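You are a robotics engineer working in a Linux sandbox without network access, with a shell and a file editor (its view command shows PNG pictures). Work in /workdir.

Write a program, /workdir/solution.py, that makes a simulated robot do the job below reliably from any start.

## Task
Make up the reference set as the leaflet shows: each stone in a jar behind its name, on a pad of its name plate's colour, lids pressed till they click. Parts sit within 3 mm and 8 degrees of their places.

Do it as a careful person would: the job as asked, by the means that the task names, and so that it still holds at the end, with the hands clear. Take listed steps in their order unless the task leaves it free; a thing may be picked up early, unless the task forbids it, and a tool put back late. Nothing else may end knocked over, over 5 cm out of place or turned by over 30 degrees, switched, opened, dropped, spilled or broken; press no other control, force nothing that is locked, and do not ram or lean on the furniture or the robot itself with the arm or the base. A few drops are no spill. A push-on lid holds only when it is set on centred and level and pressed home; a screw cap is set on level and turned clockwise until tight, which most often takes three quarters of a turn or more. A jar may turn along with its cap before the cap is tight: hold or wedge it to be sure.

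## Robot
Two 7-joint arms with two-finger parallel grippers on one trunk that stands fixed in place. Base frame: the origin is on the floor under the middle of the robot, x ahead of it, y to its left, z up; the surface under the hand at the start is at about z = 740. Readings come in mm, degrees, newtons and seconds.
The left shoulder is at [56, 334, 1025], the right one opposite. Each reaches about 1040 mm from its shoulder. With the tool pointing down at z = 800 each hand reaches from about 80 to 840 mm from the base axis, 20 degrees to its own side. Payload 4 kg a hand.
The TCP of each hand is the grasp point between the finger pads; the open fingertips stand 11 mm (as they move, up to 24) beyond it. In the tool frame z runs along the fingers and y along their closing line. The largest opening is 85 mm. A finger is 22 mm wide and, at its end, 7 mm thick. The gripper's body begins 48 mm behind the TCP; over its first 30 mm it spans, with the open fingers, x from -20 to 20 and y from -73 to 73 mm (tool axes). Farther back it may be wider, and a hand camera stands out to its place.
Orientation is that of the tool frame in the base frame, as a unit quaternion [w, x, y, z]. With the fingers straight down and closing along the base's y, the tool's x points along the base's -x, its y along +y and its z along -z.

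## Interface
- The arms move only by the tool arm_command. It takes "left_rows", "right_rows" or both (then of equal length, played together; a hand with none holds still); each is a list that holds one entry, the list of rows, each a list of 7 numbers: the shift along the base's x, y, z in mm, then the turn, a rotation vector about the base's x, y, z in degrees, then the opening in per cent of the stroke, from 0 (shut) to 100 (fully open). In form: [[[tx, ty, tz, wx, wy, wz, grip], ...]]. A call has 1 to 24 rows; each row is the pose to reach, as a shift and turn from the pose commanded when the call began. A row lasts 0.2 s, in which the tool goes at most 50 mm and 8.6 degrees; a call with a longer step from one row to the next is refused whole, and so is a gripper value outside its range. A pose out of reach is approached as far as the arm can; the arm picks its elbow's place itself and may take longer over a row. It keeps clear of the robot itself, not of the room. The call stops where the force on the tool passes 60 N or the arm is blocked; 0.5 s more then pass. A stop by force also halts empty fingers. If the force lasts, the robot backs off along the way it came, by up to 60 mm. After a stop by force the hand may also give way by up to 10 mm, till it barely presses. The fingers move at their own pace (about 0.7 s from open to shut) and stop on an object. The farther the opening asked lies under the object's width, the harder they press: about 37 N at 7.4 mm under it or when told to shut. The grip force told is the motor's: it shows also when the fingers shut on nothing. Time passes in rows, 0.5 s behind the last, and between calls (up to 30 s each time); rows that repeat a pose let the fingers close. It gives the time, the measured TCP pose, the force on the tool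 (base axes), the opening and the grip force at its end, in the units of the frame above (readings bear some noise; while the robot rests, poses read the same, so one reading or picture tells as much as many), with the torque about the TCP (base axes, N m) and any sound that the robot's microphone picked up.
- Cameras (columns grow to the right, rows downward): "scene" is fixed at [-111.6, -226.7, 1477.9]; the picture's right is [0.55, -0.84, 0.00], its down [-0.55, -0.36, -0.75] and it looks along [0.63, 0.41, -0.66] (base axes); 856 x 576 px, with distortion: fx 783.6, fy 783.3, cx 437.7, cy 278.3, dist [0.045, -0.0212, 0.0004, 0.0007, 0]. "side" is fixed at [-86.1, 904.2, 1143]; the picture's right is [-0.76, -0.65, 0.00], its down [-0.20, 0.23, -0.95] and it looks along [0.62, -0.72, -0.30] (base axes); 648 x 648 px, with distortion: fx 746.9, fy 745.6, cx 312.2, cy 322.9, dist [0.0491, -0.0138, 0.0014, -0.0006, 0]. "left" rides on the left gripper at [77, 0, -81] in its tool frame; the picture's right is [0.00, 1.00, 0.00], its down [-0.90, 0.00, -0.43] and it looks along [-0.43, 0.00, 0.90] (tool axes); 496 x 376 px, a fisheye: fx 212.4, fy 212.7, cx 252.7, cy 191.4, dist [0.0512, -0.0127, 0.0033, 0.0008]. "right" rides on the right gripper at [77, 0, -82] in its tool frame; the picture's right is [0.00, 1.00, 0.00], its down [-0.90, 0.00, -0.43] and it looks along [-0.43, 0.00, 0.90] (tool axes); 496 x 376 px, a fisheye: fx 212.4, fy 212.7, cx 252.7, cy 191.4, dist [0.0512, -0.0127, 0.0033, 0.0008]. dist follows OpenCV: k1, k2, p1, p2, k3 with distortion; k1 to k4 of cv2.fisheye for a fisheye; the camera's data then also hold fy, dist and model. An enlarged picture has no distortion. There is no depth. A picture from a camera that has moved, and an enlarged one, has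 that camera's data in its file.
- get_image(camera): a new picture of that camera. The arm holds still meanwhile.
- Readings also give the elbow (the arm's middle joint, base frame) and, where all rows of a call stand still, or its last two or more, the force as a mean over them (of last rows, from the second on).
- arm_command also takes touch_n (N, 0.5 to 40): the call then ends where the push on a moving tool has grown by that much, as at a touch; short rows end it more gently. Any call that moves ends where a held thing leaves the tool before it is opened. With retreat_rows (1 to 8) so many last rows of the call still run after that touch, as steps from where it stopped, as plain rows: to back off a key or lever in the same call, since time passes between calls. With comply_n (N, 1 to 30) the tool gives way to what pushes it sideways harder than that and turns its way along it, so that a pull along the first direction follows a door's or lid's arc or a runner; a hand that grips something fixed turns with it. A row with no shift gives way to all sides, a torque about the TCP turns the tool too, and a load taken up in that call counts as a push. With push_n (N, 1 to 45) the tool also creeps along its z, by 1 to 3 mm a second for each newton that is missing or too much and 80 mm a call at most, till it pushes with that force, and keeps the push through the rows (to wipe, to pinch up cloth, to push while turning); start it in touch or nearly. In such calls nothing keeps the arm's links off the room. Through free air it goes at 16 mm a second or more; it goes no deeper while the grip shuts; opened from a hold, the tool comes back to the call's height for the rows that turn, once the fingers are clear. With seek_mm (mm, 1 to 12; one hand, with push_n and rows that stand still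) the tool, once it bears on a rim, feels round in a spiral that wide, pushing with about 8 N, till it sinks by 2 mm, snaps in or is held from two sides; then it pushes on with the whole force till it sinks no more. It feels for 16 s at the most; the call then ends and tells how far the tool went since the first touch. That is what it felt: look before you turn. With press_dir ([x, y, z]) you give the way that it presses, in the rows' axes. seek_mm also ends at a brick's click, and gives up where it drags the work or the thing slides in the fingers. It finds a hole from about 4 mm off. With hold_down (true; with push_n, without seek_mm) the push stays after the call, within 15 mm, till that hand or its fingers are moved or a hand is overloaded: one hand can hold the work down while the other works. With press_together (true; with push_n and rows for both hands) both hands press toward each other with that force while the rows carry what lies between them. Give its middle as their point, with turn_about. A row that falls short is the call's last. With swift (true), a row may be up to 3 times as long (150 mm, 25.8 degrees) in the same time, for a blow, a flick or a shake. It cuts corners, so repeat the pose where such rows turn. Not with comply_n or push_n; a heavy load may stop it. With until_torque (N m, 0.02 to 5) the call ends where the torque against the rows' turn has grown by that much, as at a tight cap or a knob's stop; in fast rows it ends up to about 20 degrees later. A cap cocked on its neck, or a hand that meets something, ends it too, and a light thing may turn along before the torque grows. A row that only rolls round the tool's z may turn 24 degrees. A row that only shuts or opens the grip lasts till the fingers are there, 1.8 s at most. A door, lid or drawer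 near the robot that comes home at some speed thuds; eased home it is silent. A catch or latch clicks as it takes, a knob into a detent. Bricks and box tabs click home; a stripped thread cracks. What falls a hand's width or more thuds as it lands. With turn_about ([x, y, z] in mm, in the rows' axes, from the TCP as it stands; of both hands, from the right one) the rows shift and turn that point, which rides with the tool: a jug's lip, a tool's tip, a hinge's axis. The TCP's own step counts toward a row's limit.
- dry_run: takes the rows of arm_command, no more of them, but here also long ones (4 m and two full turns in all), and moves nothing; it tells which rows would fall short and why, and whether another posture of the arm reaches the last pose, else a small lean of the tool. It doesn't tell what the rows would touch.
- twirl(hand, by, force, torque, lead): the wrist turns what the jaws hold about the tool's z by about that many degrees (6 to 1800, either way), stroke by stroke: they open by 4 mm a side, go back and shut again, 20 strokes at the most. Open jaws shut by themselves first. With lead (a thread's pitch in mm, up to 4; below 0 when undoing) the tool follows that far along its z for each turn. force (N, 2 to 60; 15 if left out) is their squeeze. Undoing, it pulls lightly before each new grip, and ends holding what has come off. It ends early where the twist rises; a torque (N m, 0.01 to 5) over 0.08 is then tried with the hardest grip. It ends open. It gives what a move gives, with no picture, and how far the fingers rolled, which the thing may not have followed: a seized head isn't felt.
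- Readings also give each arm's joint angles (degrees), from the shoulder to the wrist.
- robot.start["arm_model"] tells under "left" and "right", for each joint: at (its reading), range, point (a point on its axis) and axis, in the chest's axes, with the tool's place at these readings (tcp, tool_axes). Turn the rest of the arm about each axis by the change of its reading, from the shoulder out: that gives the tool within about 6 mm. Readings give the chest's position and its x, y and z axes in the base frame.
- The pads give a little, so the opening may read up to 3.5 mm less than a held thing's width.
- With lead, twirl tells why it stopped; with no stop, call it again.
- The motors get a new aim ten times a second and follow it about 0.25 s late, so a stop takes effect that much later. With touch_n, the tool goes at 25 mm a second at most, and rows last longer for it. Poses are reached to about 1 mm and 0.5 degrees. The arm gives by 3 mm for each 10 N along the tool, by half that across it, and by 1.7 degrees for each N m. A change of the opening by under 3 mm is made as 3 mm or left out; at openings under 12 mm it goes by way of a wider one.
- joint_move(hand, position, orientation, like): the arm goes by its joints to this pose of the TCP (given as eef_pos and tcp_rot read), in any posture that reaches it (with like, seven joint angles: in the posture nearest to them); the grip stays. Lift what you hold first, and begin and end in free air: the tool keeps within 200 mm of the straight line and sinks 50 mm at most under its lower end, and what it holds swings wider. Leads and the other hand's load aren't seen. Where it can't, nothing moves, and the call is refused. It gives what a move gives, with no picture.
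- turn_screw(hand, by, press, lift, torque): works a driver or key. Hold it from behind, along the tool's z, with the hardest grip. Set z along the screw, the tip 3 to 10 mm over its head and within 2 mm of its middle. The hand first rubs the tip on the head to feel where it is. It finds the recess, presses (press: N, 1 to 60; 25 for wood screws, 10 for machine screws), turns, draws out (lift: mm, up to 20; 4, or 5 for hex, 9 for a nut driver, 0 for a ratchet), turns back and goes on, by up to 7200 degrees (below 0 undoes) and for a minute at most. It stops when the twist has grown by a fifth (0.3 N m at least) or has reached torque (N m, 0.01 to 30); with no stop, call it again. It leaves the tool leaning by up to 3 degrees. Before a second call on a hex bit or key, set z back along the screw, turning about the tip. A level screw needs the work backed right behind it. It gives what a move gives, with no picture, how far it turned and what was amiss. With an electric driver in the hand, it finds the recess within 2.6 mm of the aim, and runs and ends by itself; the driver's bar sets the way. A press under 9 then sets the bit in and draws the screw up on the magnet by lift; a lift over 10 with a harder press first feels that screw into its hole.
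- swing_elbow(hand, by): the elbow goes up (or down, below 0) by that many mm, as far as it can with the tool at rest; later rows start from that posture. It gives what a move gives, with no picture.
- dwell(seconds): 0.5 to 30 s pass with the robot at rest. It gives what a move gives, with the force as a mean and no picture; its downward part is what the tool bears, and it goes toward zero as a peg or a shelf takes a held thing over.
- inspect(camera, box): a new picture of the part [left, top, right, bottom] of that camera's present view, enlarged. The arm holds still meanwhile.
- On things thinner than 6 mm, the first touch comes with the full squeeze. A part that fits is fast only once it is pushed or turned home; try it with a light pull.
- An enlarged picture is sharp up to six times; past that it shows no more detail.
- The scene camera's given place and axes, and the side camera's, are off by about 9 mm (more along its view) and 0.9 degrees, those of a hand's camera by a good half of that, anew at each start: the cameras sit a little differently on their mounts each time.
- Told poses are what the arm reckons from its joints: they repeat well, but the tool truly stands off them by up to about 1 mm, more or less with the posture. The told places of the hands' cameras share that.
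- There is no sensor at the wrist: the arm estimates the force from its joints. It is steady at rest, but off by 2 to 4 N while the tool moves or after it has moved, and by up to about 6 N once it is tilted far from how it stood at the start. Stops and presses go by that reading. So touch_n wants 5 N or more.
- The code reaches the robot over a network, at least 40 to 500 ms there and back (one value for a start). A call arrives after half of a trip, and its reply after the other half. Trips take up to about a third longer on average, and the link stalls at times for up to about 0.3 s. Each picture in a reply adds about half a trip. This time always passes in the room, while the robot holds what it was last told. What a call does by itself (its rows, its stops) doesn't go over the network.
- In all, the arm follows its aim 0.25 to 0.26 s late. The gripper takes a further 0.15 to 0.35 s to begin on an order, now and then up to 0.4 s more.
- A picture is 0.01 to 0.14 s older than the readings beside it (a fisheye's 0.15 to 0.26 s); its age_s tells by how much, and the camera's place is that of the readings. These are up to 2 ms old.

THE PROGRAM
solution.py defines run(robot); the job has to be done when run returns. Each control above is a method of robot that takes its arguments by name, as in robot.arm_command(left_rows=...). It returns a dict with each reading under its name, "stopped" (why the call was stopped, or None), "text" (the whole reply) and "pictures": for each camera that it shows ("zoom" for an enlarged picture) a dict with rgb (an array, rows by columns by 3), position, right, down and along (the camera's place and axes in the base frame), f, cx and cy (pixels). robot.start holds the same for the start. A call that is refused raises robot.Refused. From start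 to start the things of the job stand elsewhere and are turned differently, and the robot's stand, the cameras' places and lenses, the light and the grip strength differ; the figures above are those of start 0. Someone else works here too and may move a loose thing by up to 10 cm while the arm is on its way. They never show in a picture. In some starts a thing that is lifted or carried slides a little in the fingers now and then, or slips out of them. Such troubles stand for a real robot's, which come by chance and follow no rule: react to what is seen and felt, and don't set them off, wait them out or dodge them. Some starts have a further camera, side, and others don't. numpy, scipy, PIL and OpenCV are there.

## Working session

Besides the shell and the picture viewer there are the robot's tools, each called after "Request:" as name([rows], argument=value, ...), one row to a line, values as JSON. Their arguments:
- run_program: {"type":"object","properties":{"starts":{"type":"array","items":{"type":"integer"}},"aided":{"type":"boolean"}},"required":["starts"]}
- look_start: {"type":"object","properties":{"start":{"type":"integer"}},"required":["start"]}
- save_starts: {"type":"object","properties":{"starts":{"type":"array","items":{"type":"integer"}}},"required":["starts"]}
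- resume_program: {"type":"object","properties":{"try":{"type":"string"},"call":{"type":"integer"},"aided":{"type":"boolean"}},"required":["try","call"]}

Start 0 reads:
time: 0.0
left_eef_pos: [454.7, 297.8, 1073.5]
left_tcp_rot: [0.001, -0.001, 1.0, 0.0]
left_ft_force: [0.0, 0.0, 0.0]
left_torque: [0.0, 0.0, 0.0]
left_finger_gap: 85.2
left_finger_force: 0.1
left_joint angles: [-42.5, 25.8, -71.6, 86.6, 24.5, 85.1, 150.5]
left_elbow: [184.0, 457.0, 1405.9]
right_eef_pos: [529.0, -125.4, 1002.9]
right_tcp_rot: [0.001, -0.001, 1.0, 0.0]
right_ft_force: [0.0, 0.0, 0.0]
right_torque: [0.0, 0.0, 0.0]
right_finger_gap: 85.2
right_finger_force: 0.0
right_joint angles: [3.8, 33.7, -34.9, 74.2, 19.0, 77.8, 141.9]
right_elbow: [291.1, -320.9, 1377.1]
chest position: [0.1, 0.3, 1024.7]
chest axes: [[1.0, 0.0004, 0.0], [-0.0004, 1.0, 0.0], [0.0, 0.0, 1.0]]
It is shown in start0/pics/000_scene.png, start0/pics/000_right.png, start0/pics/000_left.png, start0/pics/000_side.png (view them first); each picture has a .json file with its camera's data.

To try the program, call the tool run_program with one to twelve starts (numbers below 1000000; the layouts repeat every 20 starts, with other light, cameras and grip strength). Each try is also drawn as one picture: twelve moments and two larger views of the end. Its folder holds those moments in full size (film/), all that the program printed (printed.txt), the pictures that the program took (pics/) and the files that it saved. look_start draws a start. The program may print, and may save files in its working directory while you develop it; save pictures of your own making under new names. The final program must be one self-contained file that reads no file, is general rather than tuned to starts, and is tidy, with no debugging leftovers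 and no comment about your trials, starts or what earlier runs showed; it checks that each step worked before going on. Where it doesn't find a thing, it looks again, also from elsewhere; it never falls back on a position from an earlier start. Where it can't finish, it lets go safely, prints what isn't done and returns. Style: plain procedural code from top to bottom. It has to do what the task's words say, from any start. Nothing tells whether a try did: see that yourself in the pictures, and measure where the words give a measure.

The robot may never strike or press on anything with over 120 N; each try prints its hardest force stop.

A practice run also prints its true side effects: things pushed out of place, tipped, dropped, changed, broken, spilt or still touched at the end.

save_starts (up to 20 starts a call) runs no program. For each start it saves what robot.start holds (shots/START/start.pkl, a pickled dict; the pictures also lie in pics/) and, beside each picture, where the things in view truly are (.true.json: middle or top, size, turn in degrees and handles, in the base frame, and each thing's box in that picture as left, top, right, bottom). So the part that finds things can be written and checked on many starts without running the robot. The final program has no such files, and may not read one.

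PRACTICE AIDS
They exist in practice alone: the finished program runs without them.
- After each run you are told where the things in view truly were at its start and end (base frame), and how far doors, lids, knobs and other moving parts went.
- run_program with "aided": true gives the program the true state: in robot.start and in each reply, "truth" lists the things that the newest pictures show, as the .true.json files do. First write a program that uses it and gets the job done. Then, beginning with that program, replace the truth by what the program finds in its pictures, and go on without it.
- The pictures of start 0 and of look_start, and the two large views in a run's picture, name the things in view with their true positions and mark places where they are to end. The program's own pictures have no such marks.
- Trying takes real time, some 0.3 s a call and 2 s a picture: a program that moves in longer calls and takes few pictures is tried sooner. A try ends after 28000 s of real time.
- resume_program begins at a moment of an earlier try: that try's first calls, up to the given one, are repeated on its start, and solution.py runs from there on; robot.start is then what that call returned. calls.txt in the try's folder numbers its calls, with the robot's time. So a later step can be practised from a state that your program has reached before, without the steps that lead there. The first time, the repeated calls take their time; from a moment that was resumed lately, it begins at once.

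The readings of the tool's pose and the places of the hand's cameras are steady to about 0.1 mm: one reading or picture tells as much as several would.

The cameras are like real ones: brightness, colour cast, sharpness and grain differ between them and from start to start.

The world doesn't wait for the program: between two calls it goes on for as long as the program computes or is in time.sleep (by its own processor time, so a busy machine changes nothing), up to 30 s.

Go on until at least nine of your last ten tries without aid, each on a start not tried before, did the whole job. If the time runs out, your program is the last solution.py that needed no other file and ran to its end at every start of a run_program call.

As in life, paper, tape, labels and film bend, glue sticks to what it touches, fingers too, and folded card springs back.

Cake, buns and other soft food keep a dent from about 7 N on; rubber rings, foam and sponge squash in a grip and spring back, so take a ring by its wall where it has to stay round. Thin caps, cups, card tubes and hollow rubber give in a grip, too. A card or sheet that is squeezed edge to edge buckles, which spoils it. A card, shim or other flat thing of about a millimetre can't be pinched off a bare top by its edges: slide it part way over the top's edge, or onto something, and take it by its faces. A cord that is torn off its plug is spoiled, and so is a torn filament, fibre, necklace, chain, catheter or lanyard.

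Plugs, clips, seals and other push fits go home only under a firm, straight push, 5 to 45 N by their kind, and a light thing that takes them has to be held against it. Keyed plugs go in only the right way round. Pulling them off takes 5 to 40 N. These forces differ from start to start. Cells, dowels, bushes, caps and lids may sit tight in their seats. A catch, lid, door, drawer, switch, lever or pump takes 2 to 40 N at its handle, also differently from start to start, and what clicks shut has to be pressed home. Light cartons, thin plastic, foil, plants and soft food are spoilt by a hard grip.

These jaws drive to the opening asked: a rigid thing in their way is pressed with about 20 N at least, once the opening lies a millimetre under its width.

```bash
cd /workdir; ls -laR . | head -50; for f in start0/pics/*.json; do echo $f; cat $f; echo; done; nproc; free -g; python3 -c "import cv2, scipy, numpy, PIL; print(cv2.__version__, scipy.__version__, numpy.__version__, PIL.__version__)"; python3 --version; pip list 2>/dev/null
```

```text
.:
total 16
drwxr-xr-x  4 agent agent 4096 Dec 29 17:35 .
drwxr-xr-x 22 root  root  4096 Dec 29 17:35 ..
drwxr-xr-x  2 agent agent 4096 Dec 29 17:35 pics
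drwxr-xr-x  3 agent agent 4096 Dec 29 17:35 start0

./pics:
total 8
drwxr-xr-x 2 agent agent 4096 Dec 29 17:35 .
drwxr-xr-x 4 agent agent 4096 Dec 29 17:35 ..

./start0:
total 12
drwxr-xr-x 3 agent agent 4096 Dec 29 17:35 .
drwxr-xr-x 4 agent agent 4096 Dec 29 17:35 ..
drwxr-xr-x 2 agent agent 4096 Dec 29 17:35 pics

./start0/pics:
total 1848
drwxr-xr-x 2 agent agent   4096 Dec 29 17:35 .
drwxr-xr-x 3 agent agent   4096 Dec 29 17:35 ..
-rw-r--r-- 1 agent agent    271 Jan  1  1970 000_left.json
-rw-r--r-- 1 agent agent 263641 Jan  1  1970 000_left.png
-rw-r--r-- 1 agent agent    270 Jan  1  1970 000_right.json
-rw-r--r-- 1 agent agent 303955 Jan  1  1970 000_right.png
-rw-r--r-- 1 agent agent    274 Jan  1  1970 000_scene.json
-rw-r--r-- 1 agent agent 733270 Jan  1  1970 000_scene.png
-rw-r--r-- 1 agent agent    273 Jan  1  1970 000_side.json
-rw-r--r-- 1 agent agent 553368 Jan  1  1970 000_side.png
start0/pics/000_left.json
{"position": [377.4, 298.5, 1153.4], "right": [-0.0005, 1.0, -0.0006], "down": [0.9017, 0.0006, 0.4323], "along": [0.4323, -0.0004, -0.9017], "f": 212.4, "cx": 252.7, "cy": 191.4, "fy": 212.7, "dist": [0.0512, -0.0127, 0.0033, 0.0008], "model": "fisheye", "age_s": 0.198}
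start0/pics/000_right.json
{"position": [450.1, -125.2, 1084.0], "right": [-0.0001, 1.0, 0.0005], "down": [0.9018, -0.0001, 0.4322], "along": [0.4322, 0.0006, -0.9018], "f": 212.4, "cx": 252.7, "cy": 191.4, "fy": 212.7, "dist": [0.0512, -0.0127, 0.0033, 0.0008], "model": "fisheye", "age_s": 0.19}
start0/pics/000_scene.json
{"position": [-111.6, -226.7, 1477.9], "right": [0.5453, -0.8383, 0.0], "down": [-0.5499, -0.3577, -0.7548], "along": [0.6327, 0.4115, -0.656], "f": 783.6, "cx": 437.7, "cy": 278.3, "fy": 783.3, "dist": [0.045, -0.0212, 0.0004, 0.0007, 0], "model": "radial", "age_s": 0.114}
start0/pics/000_side.json
{"position": [-86.1, 904.2, 1143.0], "right": [-0.7593, -0.6507, 0.0], "down": [-0.1971, 0.23, -0.953], "along": [0.6201, -0.7237, -0.3029], "f": 746.9, "cx": 312.2, "cy": 322.9, "fy": 745.6, "dist": [0.0491, -0.0138, 0.0014, -0.0006, 0], "model": "radial", "age_s": 0.113}
2
               total        used        free      shared  buff/cache   available
Mem:               3           0           3           0           0           3
Swap:              0           0           0
4.12.0 1.16.1 2.3.5 12.3.0
Python 3.13.15
```

View /workdir/start0/pics/000_scene.png

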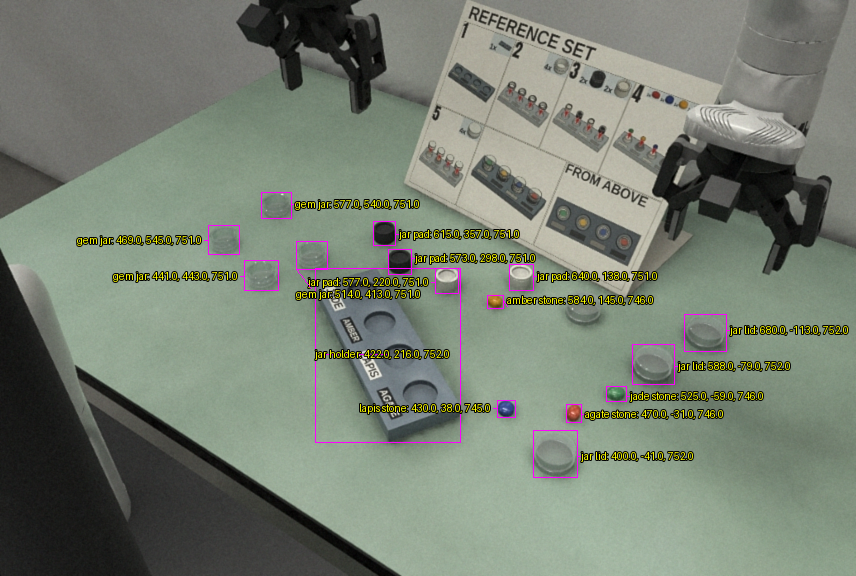

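View /workdir/start0/pics/000_right.png

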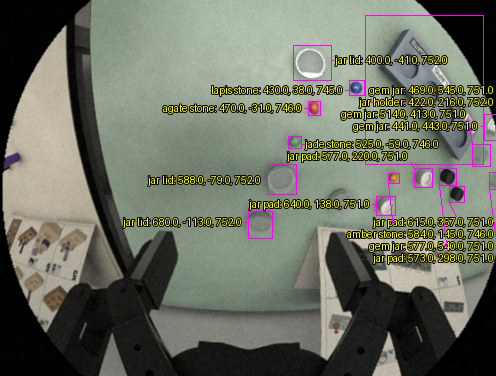

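View /workdir/start0/pics/000_left.png

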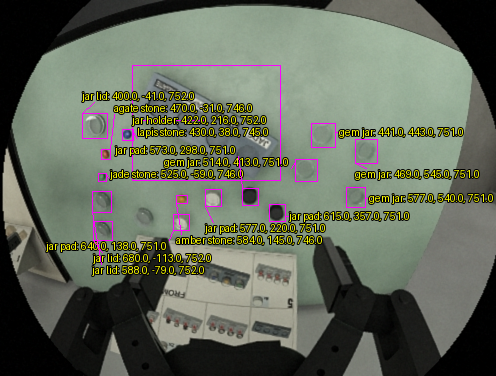

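View /workdir/start0/pics/000_side.png

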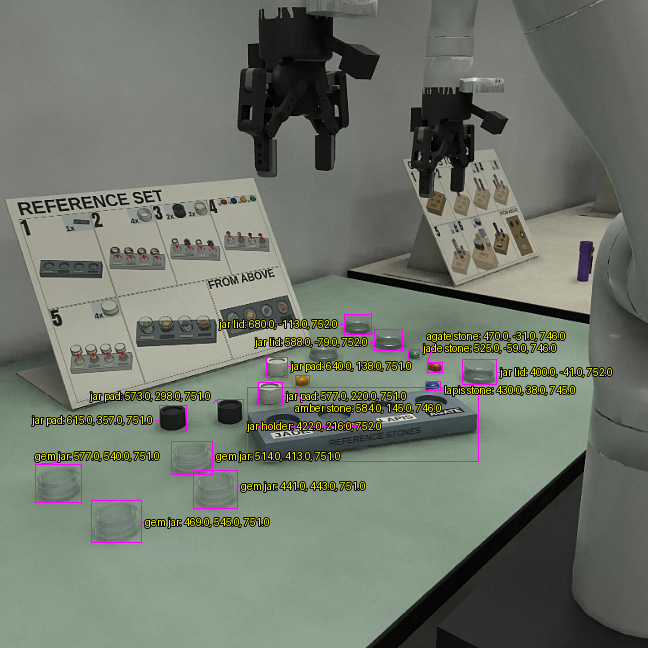

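Request:
save_starts(starts=[0,1,2,3,4,5,6,7,8,9,10,11,12,13,14,15,16,17,18,19])

```text
shots/0: start.pkl, pics/000_scene.true.json, pics/000_right.true.json, pics/000_left.true.json, pics/000_side.true.json
shots/1: start.pkl, pics/000_scene.true.json, pics/000_right.true.json, pics/000_left.true.json, pics/000_side.true.json
shots/2: start.pkl, pics/000_scene.true.json, pics/000_right.true.json, pics/000_left.true.json, pics/000_side.true.json
shots/3: start.pkl, pics/000_scene.true.json, pics/000_right.true.json, pics/000_left.true.json, pics/000_side.true.json
shots/4: start.pkl, pics/000_scene.true.json, pics/000_right.true.json, pics/000_left.true.json, pics/000_side.true.json
shots/5: start.pkl, pics/000_scene.true.json, pics/000_right.true.json, pics/000_left.true.json, pics/000_side.true.json
shots/6: start.pkl, pics/000_scene.true.json, pics/000_right.true.json, pics/000_left.true.json, pics/000_side.true.json
shots/7: start.pkl, pics/000_scene.true.json, pics/000_right.true.json, pics/000_left.true.json, pics/000_side.true.json
shots/8: start.pkl, pics/000_scene.true.json, pics/000_right.true.json, pics/000_left.true.json, pics/000_side.true.json
shots/9: start.pkl, pics/000_scene.true.json, pics/000_right.true.json, pics/000_left.true.json, pics/000_side.true.json
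shots/10: start.pkl, pics/000_scene.true.json, pics/000_right.true.json, pics/000_left.true.json, pics/000_side.true.json
shots/11: start.pkl, pics/000_scene.true.json, pics/000_right.true.json, pics/000_left.true.json, pics/000_side.true.json
shots/12: start.pkl, pics/000_scene.true.json, pics/000_right.true.json, pics/000_left.true.json, pics/000_side.true.json
shots/13: start.pkl, pics/000_scene.true.json, pics/000_right.true.json, pics/000_left.true.json, pics/000_side.true.json
shots/14: start.pkl, pics/000_scene.true.json, pics/000_right.true.json, pics/000_left.true.json, pics/000_side.true.json
shots/15: start.pkl, pics/000_scene.true.json, pics/000_right.true.json, pics/000_left.true.json, pics/000_side.true.json
shots/16: start.pkl, pics/000_scene.true.json, pics/000_right.true.json, pics/000_left.true.json, pics/000_side.true.json
shots/17: start.pkl, pics/000_scene.true.json, pics/000_right.true.json, pics/000_left.true.json, pics/000_side.true.json
shots/18: start.pkl, pics/000_scene.true.json, pics/000_right.true.json, pics/000_left.true.json, pics/000_side.true.json
shots/19: start.pkl, pics/000_scene.true.json, pics/000_right.true.json, pics/000_left.true.json, pics/000_side.true.json
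```

```bash
cd /workdir; ls -R shots/0; cat shots/0/pics/000_scene.true.json; echo; cat shots/0/pics/000_left.true.json | head -c 3000; python3 -c "
import pickle
d=pickle.load(open('shots/0/start.pkl','rb'))
for k,v in d.items():
    if k=='pictures':
        for c,p in v.items(): print(c,{kk:(vv if kk!='rgb' else vv.shape) for kk,vv in p.items()})
    else: print(k,v)
"
```

```text
shots/0:
pics
start.pkl

shots/0/pics:
000_left.json
000_left.png
000_left.true.json
000_right.json
000_right.png
000_right.true.json
000_scene.json
000_scene.png
000_scene.true.json
000_side.json
000_side.png
000_side.true.json
{"time_s": 0.0, "things": [{"name": "jar holder", "centre": [422.0, 216.0, 752.0], "size": [270.0, 90.0, 25.0], "yaw": -122.0, "tilt": 0, "foot_top_z": [740.0, 765.0], "box": [315, 268, 460, 442]}, {"name": "gem jar", "centre": [441.0, 443.0, 751.0], "size": [45.0, 45.0, 22.0], "yaw": -95.0, "tilt": 0, "foot_top_z": [740.0, 762.0], "box": [244, 260, 278, 290]}, {"name": "jar pad", "centre": [577.0, 220.0, 751.0], "size": [32.0, 32.0, 22.0], "yaw": 5.0, "tilt": 0, "foot_top_z": [740.0, 762.0], "box": [435, 268, 458, 293]}, {"name": "jade stone", "centre": [525.0, -59.0, 746.0], "size": [22.0, 17.0, 12.0], "yaw": -58.0, "tilt": 0, "foot_top_z": [740.0, 752.0], "box": [606, 386, 626, 401]}, {"name": "gem jar", "centre": [469.0, 545.0, 751.0], "size": [45.0, 45.0, 22.0], "yaw": -93.0, "tilt": 0, "foot_top_z": [740.0, 762.0], "box": [208, 225, 239, 254]}, {"name": "jar pad", "centre": [615.0, 357.0, 751.0], "size": [32.0, 32.0, 22.0], "yaw": -90.0, "tilt": 0, "foot_top_z": [740.0, 762.0], "box": [373, 221, 395, 245]}, {"name": "amber stone", "centre": [584.0, 145.0, 746.0], "size": [21.0, 19.0, 13.0], "yaw": 90.0, "tilt": 0, "foot_top_z": [740.0, 753.0], "box": [487, 295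, 503, 308]}, {"name": "gem jar", "centre": [514.0, 413.0, 751.0], "size": [45.0, 45.0, 22.0], "yaw": -88.0, "tilt": 0, "foot_top_z": [740.0, 762.0], "box": [296, 241, 327, 269]}, {"name": "jar pad", "centre": [640.0, 138.0, 751.0], "size": [32.0, 32.0, 22.0], "yaw": -22.0, "tilt": 0, "foot_top_z": [740.0, 762.0], "box": [509, 264, 533, 290]}, {"name": "lapis stone", "centre": [430.0, 38.0, 745.0], "size": [20.0, 20.0, 11.0], "yaw": -47.0, "tilt": 0, "foot_top_z": [740.0, 751.0], "box": [497, 400, 515, 417]}, {"name": "gem jar", "centre": [577.0, 540.0, 751.0], "size": [45.0, 45.0, 22.0], "yaw": -103.0, "tilt": 0, "foot_top_z": [740.0, 762.0], "box": [261, 192, 291, 218]}, {"name": "jar pad", "centre": [573.0, 298.0, 751.0], "size": [32.0, 32.0, 22.0], "yaw": -121.0, "tilt": 0, "foot_top_z": [740.0, 762.0], "box": [388, 249, 411, 274]}, {"name": "agate stone", "centre": [470.0, -31.0, 746.0], "size": [22.0, 16.0, 12.0], "yaw": 6.0, "tilt": 0, "foot_top_z": [740.0, 752.0], "box": [566, 404, 581, 422]}, {"name": "jar lid", "centre": [400.0, -41.0, 752.0], "size": [46.0, 46.0, 24.0], "yaw": -128.0, "tilt": 0, "foot_top_z": [740.0, 764.0], "box": [533, 430, 577, 477]}, {"name": "jar lid", "centre": [680.0, -113.0, 752.0], "size": [46.0, 46.0, 24.0], "yaw": -65.0, "tilt": 0, "foot_top_z": [740.0, 764.0], "box": [684, 314, 726, 351]}, {"name": "jar lid", "centre": [588.0, -79.0, 752.0], "size": [46.0, 46.0, 24.0], "yaw": -84.0, "tilt": 0, "foot_top_z": [740.0, 764.0], "box": [632, 344, 674, 384]}]}
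{"time_s": 0.0, "things": [{"name": "jar holder", "centre": [422.0, 216.0, 752.0], "size": [270.0, 90.0, 25.0], "yaw": -122.0, "tilt": 0, "foot_top_z": [740.0, 765.0], "box": [132, 65, 280, 180]}, {"name": "gem jar", "centre": [441.0, 443.0, 751.0], "size": [45.0, 45.0, 22.0], "yaw": -95.0, "tilt": 0, "foot_top_z": [740.0, 762.0], "box": [311, 123, 335, 147]}, {"name": "jar pad", "centre": [577.0, 220.0, 751.0], "size": [32.0, 32.0, 22.0], "yaw": 5.0, "tilt": 0, "foot_top_z": [740.0, 762.0], "box": [205, 189, 221, 206]}, {"name": "jade stone", "centre": [525.0, -59.0, 746.0], "size": [22.0, 17.0, 12.0], "yaw": -58.0, "tilt": 0, "foot_top_z": [740.0, 752.0], "box": [98, 173, 106, 181]}, {"name": "gem jar", "centre": [469.0, 545.0, 751.0], "size": [45.0, 45.0, 22.0], "yaw": -93.0, "tilt": 0, "foot_top_z": [740.0, 762.0], "box": [355, 139, 377, 163]}, {"name": "jar pad", "centre": [615.0, 357.0, 751.0], "size": [32.0, 32.0, 22.0], "yaw": -90.0, "tilt": 0, "foot_top_z": [740.0, 762.0], "box": [269, 204, 285, 221]}, {"name": "amber stone", "centre": [584.0, 145.0, 746.0], "size": [21.0, 19.0, 13.0], "yaw": 90.0, "tilt": 0, "foot_top_z": [740.0, 753.0], "box": [176, 195, 187, 203]}, {"name": "gem jar", "centre": [514.0, 413.0, 751.0], "size": [45.0, 45.0, 22.0], "yaw": -88.0, "tilt": 0, "foot_top_z": [740.0, 762.0], "box": [295, 159, 317, 181]}, {"name": "jar pad", "centre": [640.0, 138.0, 751.0], "size": [32.0, 32.0, 22.0], "yaw": -22.0, "tilt": 0, "foot_top_z": [740.0, 762.0], "box": [173, 214, 189, 230]}, {"name": "lapis stone", "centre": [430.0, 38.0, 745.0], "size": [20.0, 20.0, 11.0], "yaw": -47.0, "tilt": 0, "foot_top_z": [740.0, 751.0], "box": [122, 129, 133, 140]}, {"name": "gem jar", "centre": [577.0, 540.0, 751.0], "size": [45.0, 45.0, 22.0], "yaw": -103.0, "tilt":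 0, "foot_top_z": [740.0, 762.0], "box": [346, 187, 365, 207]}, {"name": "jar pad", "centre": [573.0, 298.0, 751.0], "size": [32.0, 32.0, 22.0], "yaw": -121.0, "tilt": 0, "foot_top_z": [740.0, 762.0], "box": [242, 188, 258, 205]}, {"name": "agate stone", "centre": [470.0, -31.0, 746.0], "size": [22.0, 16.0, 12.0], "yaw": 6.0, "tilt": 0, "foot_top_z": [740.0, 752.0], "box": [101, 149, 110, 159]}, {"name": "jar lid", "centre": [400.0, -41.0, 752.0], "size": [46.0, 46.0, 24.0], "yaw": -128.0, "tilt": 0, "foot_top_z": [740.0, 764.0], "box": [82, 113, 107, 138]}, {"name": "jar lid", "centre": [680.0, -113.0, 752.0], "size": [46.0, 46.0, 24.0], "yaw": -65.0, "tilt": 0, "foot_top_z": [740.0, 764.0], "box": [93, 221, 112, 240]}, {"name": "jar lid", "centre": [588.0, -79.0, 752.0], "size": [46.0, 46.0, 24.0], "yaw": -84.0, "tilt": 0, "foot_top_z": [740.0, 764.0], "box": [92, 191, 111, 212]}]}stopped None
text time: 0.0
left_eef_pos: [454.7, 297.8, 1073.5]
left_tcp_rot: [0.001, -0.001, 1.0, 0.0]
left_ft_force: [0.0, 0.0, 0.0]
left_torque: [0.0, 0.0, 0.0]
left_finger_gap: 85.2
left_finger_force: 0.1
left_joint angles: [-42.5, 25.8, -71.6, 86.6, 24.5, 85.1, 150.5]
left_elbow: [184.0, 457.0, 1405.9]
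right_eef_pos: [529.0, -125.4, 1002.9]
right_tcp_rot: [0.001, -0.001, 1.0, 0.0]
right_ft_force: [0.0, 0.0, 0.0]
right_torque: [0.0, 0.0, 0.0]
right_finger_gap: 85.2
right_finger_force: 0.0
right_joint angles: [3.8, 33.7, -34.9, 74.2, 19.0, 77.8, 141.9]
right_elbow: [291.1, -320.9, 1377.1]
chest position: [0.1, 0.3, 1024.7]
chest axes: [[1.0, 0.0004, 0.0], [-0.0004, 1.0, 0.0], [0.0, 0.0, 1.0]]
time 0.0
left_eef_pos [454.7, 297.8, 1073.5]
left_tcp_rot [0.001, -0.001, 1.0, 0.0]
left_ft_force [0.0, 0.0, 0.0]
left_torque [0.0, 0.0, 0.0]
left_finger_gap 85.2
left_finger_force 0.1
left_joint angles [-42.5, 25.8, -71.6, 86.6, 24.5, 85.1, 150.5]
left_elbow [184.0, 457.0, 1405.9]
right_eef_pos [529.0, -125.4, 1002.9]
right_tcp_rot [0.001, -0.001, 1.0, 0.0]
right_ft_force [0.0, 0.0, 0.0]
right_torque [0.0, 0.0, 0.0]
right_finger_gap 85.2
right_finger_force 0.0
right_joint angles [3.8, 33.7, -34.9, 74.2, 19.0, 77.8, 141.9]
right_elbow [291.1, -320.9, 1377.1]
chest position [0.1, 0.3, 1024.7]
chest axes [[1.0, 0.0004, 0.0], [-0.0004, 1.0, 0.0], [0.0, 0.0, 1.0]]
scene {'position': array([-111.6, -226.7, 1477.9]), 'right': array([ 0.5453, -0.8383,  0.    ]), 'down': array([-0.5499, -0.3577, -0.7548]), 'along': array([ 0.6327,  0.4115, -0.656 ]), 'f': 783.6, 'cx': 437.7, 'cy': 278.3, 'fy': 783.3, 'dist': array([ 0.045 , -0.0212,  0.0004,  0.0007,  0.    ]), 'model': 'radial', 'age_s': 0.114, 'rgb': (576, 856, 3)}
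right {'position': array([ 450.1, -125.2, 1084. ]), 'right': array([-1.e-04,  1.e+00,  5.e-04]), 'down': array([ 9.018e-01, -1.000e-04,  4.322e-01]), 'along': array([ 4.322e-01,  6.000e-04, -9.018e-01]), 'f': 212.4, 'cx': 252.7, 'cy': 191.4, 'fy': 212.7, 'dist': array([ 0.0512, -0.0127,  0.0033,  0.0008]), 'model': 'fisheye', 'age_s': 0.19, 'rgb': (376, 496, 3)}
left {'position': array([ 377.4,  298.5, 1153.4]), 'right': array([-5.e-04,  1.e+00, -6.e-04]), 'down': array([9.017e-01, 6.000e-04, 4.323e-01]), 'along': array([ 4.323e-01, -4.000e-04, -9.017e-01]), 'f': 212.4, 'cx': 252.7, 'cy': 191.4, 'fy': 212.7, 'dist': array([ 0.0512, -0.0127,  0.0033,  0.0008]), 'model': 'fisheye', 'age_s': 0.198, 'rgb': (376, 496, 3)}
side {'position': array([ -86.1,  904.2, 1143. ]), 'right': array([-0.7593, -0.6507,  0.    ]), 'down': array([-0.1971,  0.23  , -0.953 ]), 'along': array([ 0.6201, -0.7237, -0.3029]), 'f': 746.9, 'cx': 312.2, 'cy': 322.9, 'fy': 745.6, 'dist': array([ 0.0491, -0.0138,  0.0014, -0.0006,  0.    ]), 'model': 'radial', 'age_s': 0.113, 'rgb': (648, 648, 3)}
arm_model {'left': {'at': [-42.51, 25.79, -71.65, 86.58, 24.51, 85.14, 150.52], 'range': [[-175.0, 175.0], [-126.0, 126.0], [-175.0, 175.0], [2.0, 145.0], [-175.0, 175.0], [-117.0, 117.0], [-175.0, 175.0]], 'point': [[60.0, 330.0, -128.4], [56.4, 334.0, 0.0], [119.5, 400.5, 189.4], [184.4, 457.2, 381.5], [362.6, 350.0, 366.8], [454.5, 297.9, 358.0], [454.6, 297.7, 190.5]], 'axis': [[0.0, 0.0, -1.0], [-0.6757, 0.7372, 0.0], [0.3208, 0.294, 0.9004], [0.4172, 0.8095, -0.413], [0.8679, -0.4897, -0.0831], [0.4914, 0.8709, 0.0005], [0.0016, -0.0004, -1.0]], 'slides': [False, False, False, False, False, False, False], 'tcp': [454.9, 297.7, 48.5], 'tool_axes': [[-1.0, -0.0007, -0.0016], [-0.0007, 1.0, -0.0004], [0.0016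, -0.0004, -1.0]]}, 'right': {'at': [3.83, 33.72, -34.94, 74.17, 18.98, 77.75, 141.89], 'range': [[-175.0, 175.0], [-126.0, 126.0], [-175.0, 175.0], [2.0, 145.0], [-175.0, 175.0], [-117.0, 117.0], [-175.0, 175.0]], 'point': [[60.0, -330.0, -128.4], [60.4, -335.4, 0.0], [177.3, -333.9, 175.0], [290.4, -321.1, 352.0], [447.3, -190.3, 310.1], [528.6, -126.2, 287.7], [528.7, -125.9, 120.3]], 'axis': [[0.0, 0.0, 1.0], [-0.0667, 0.9978, 0.0], [-0.5538, -0.037, -0.8318], [-0.53, 0.7861, 0.3179], [-0.7688, -0.6037, 0.2109], [-0.6175, 0.7865, 0.0001], [-0.001, -0.0008, 1.0]], 'slides': [False, False, False, False, False, False, False], 'tcp': [528.8, -125.8, -21.8], 'tool_axes': [[-1.0, -0.0005, -0.001], [-0.0005, 1.0, 0.0008], [0.001, 0.0008, -1.0]]}}
```

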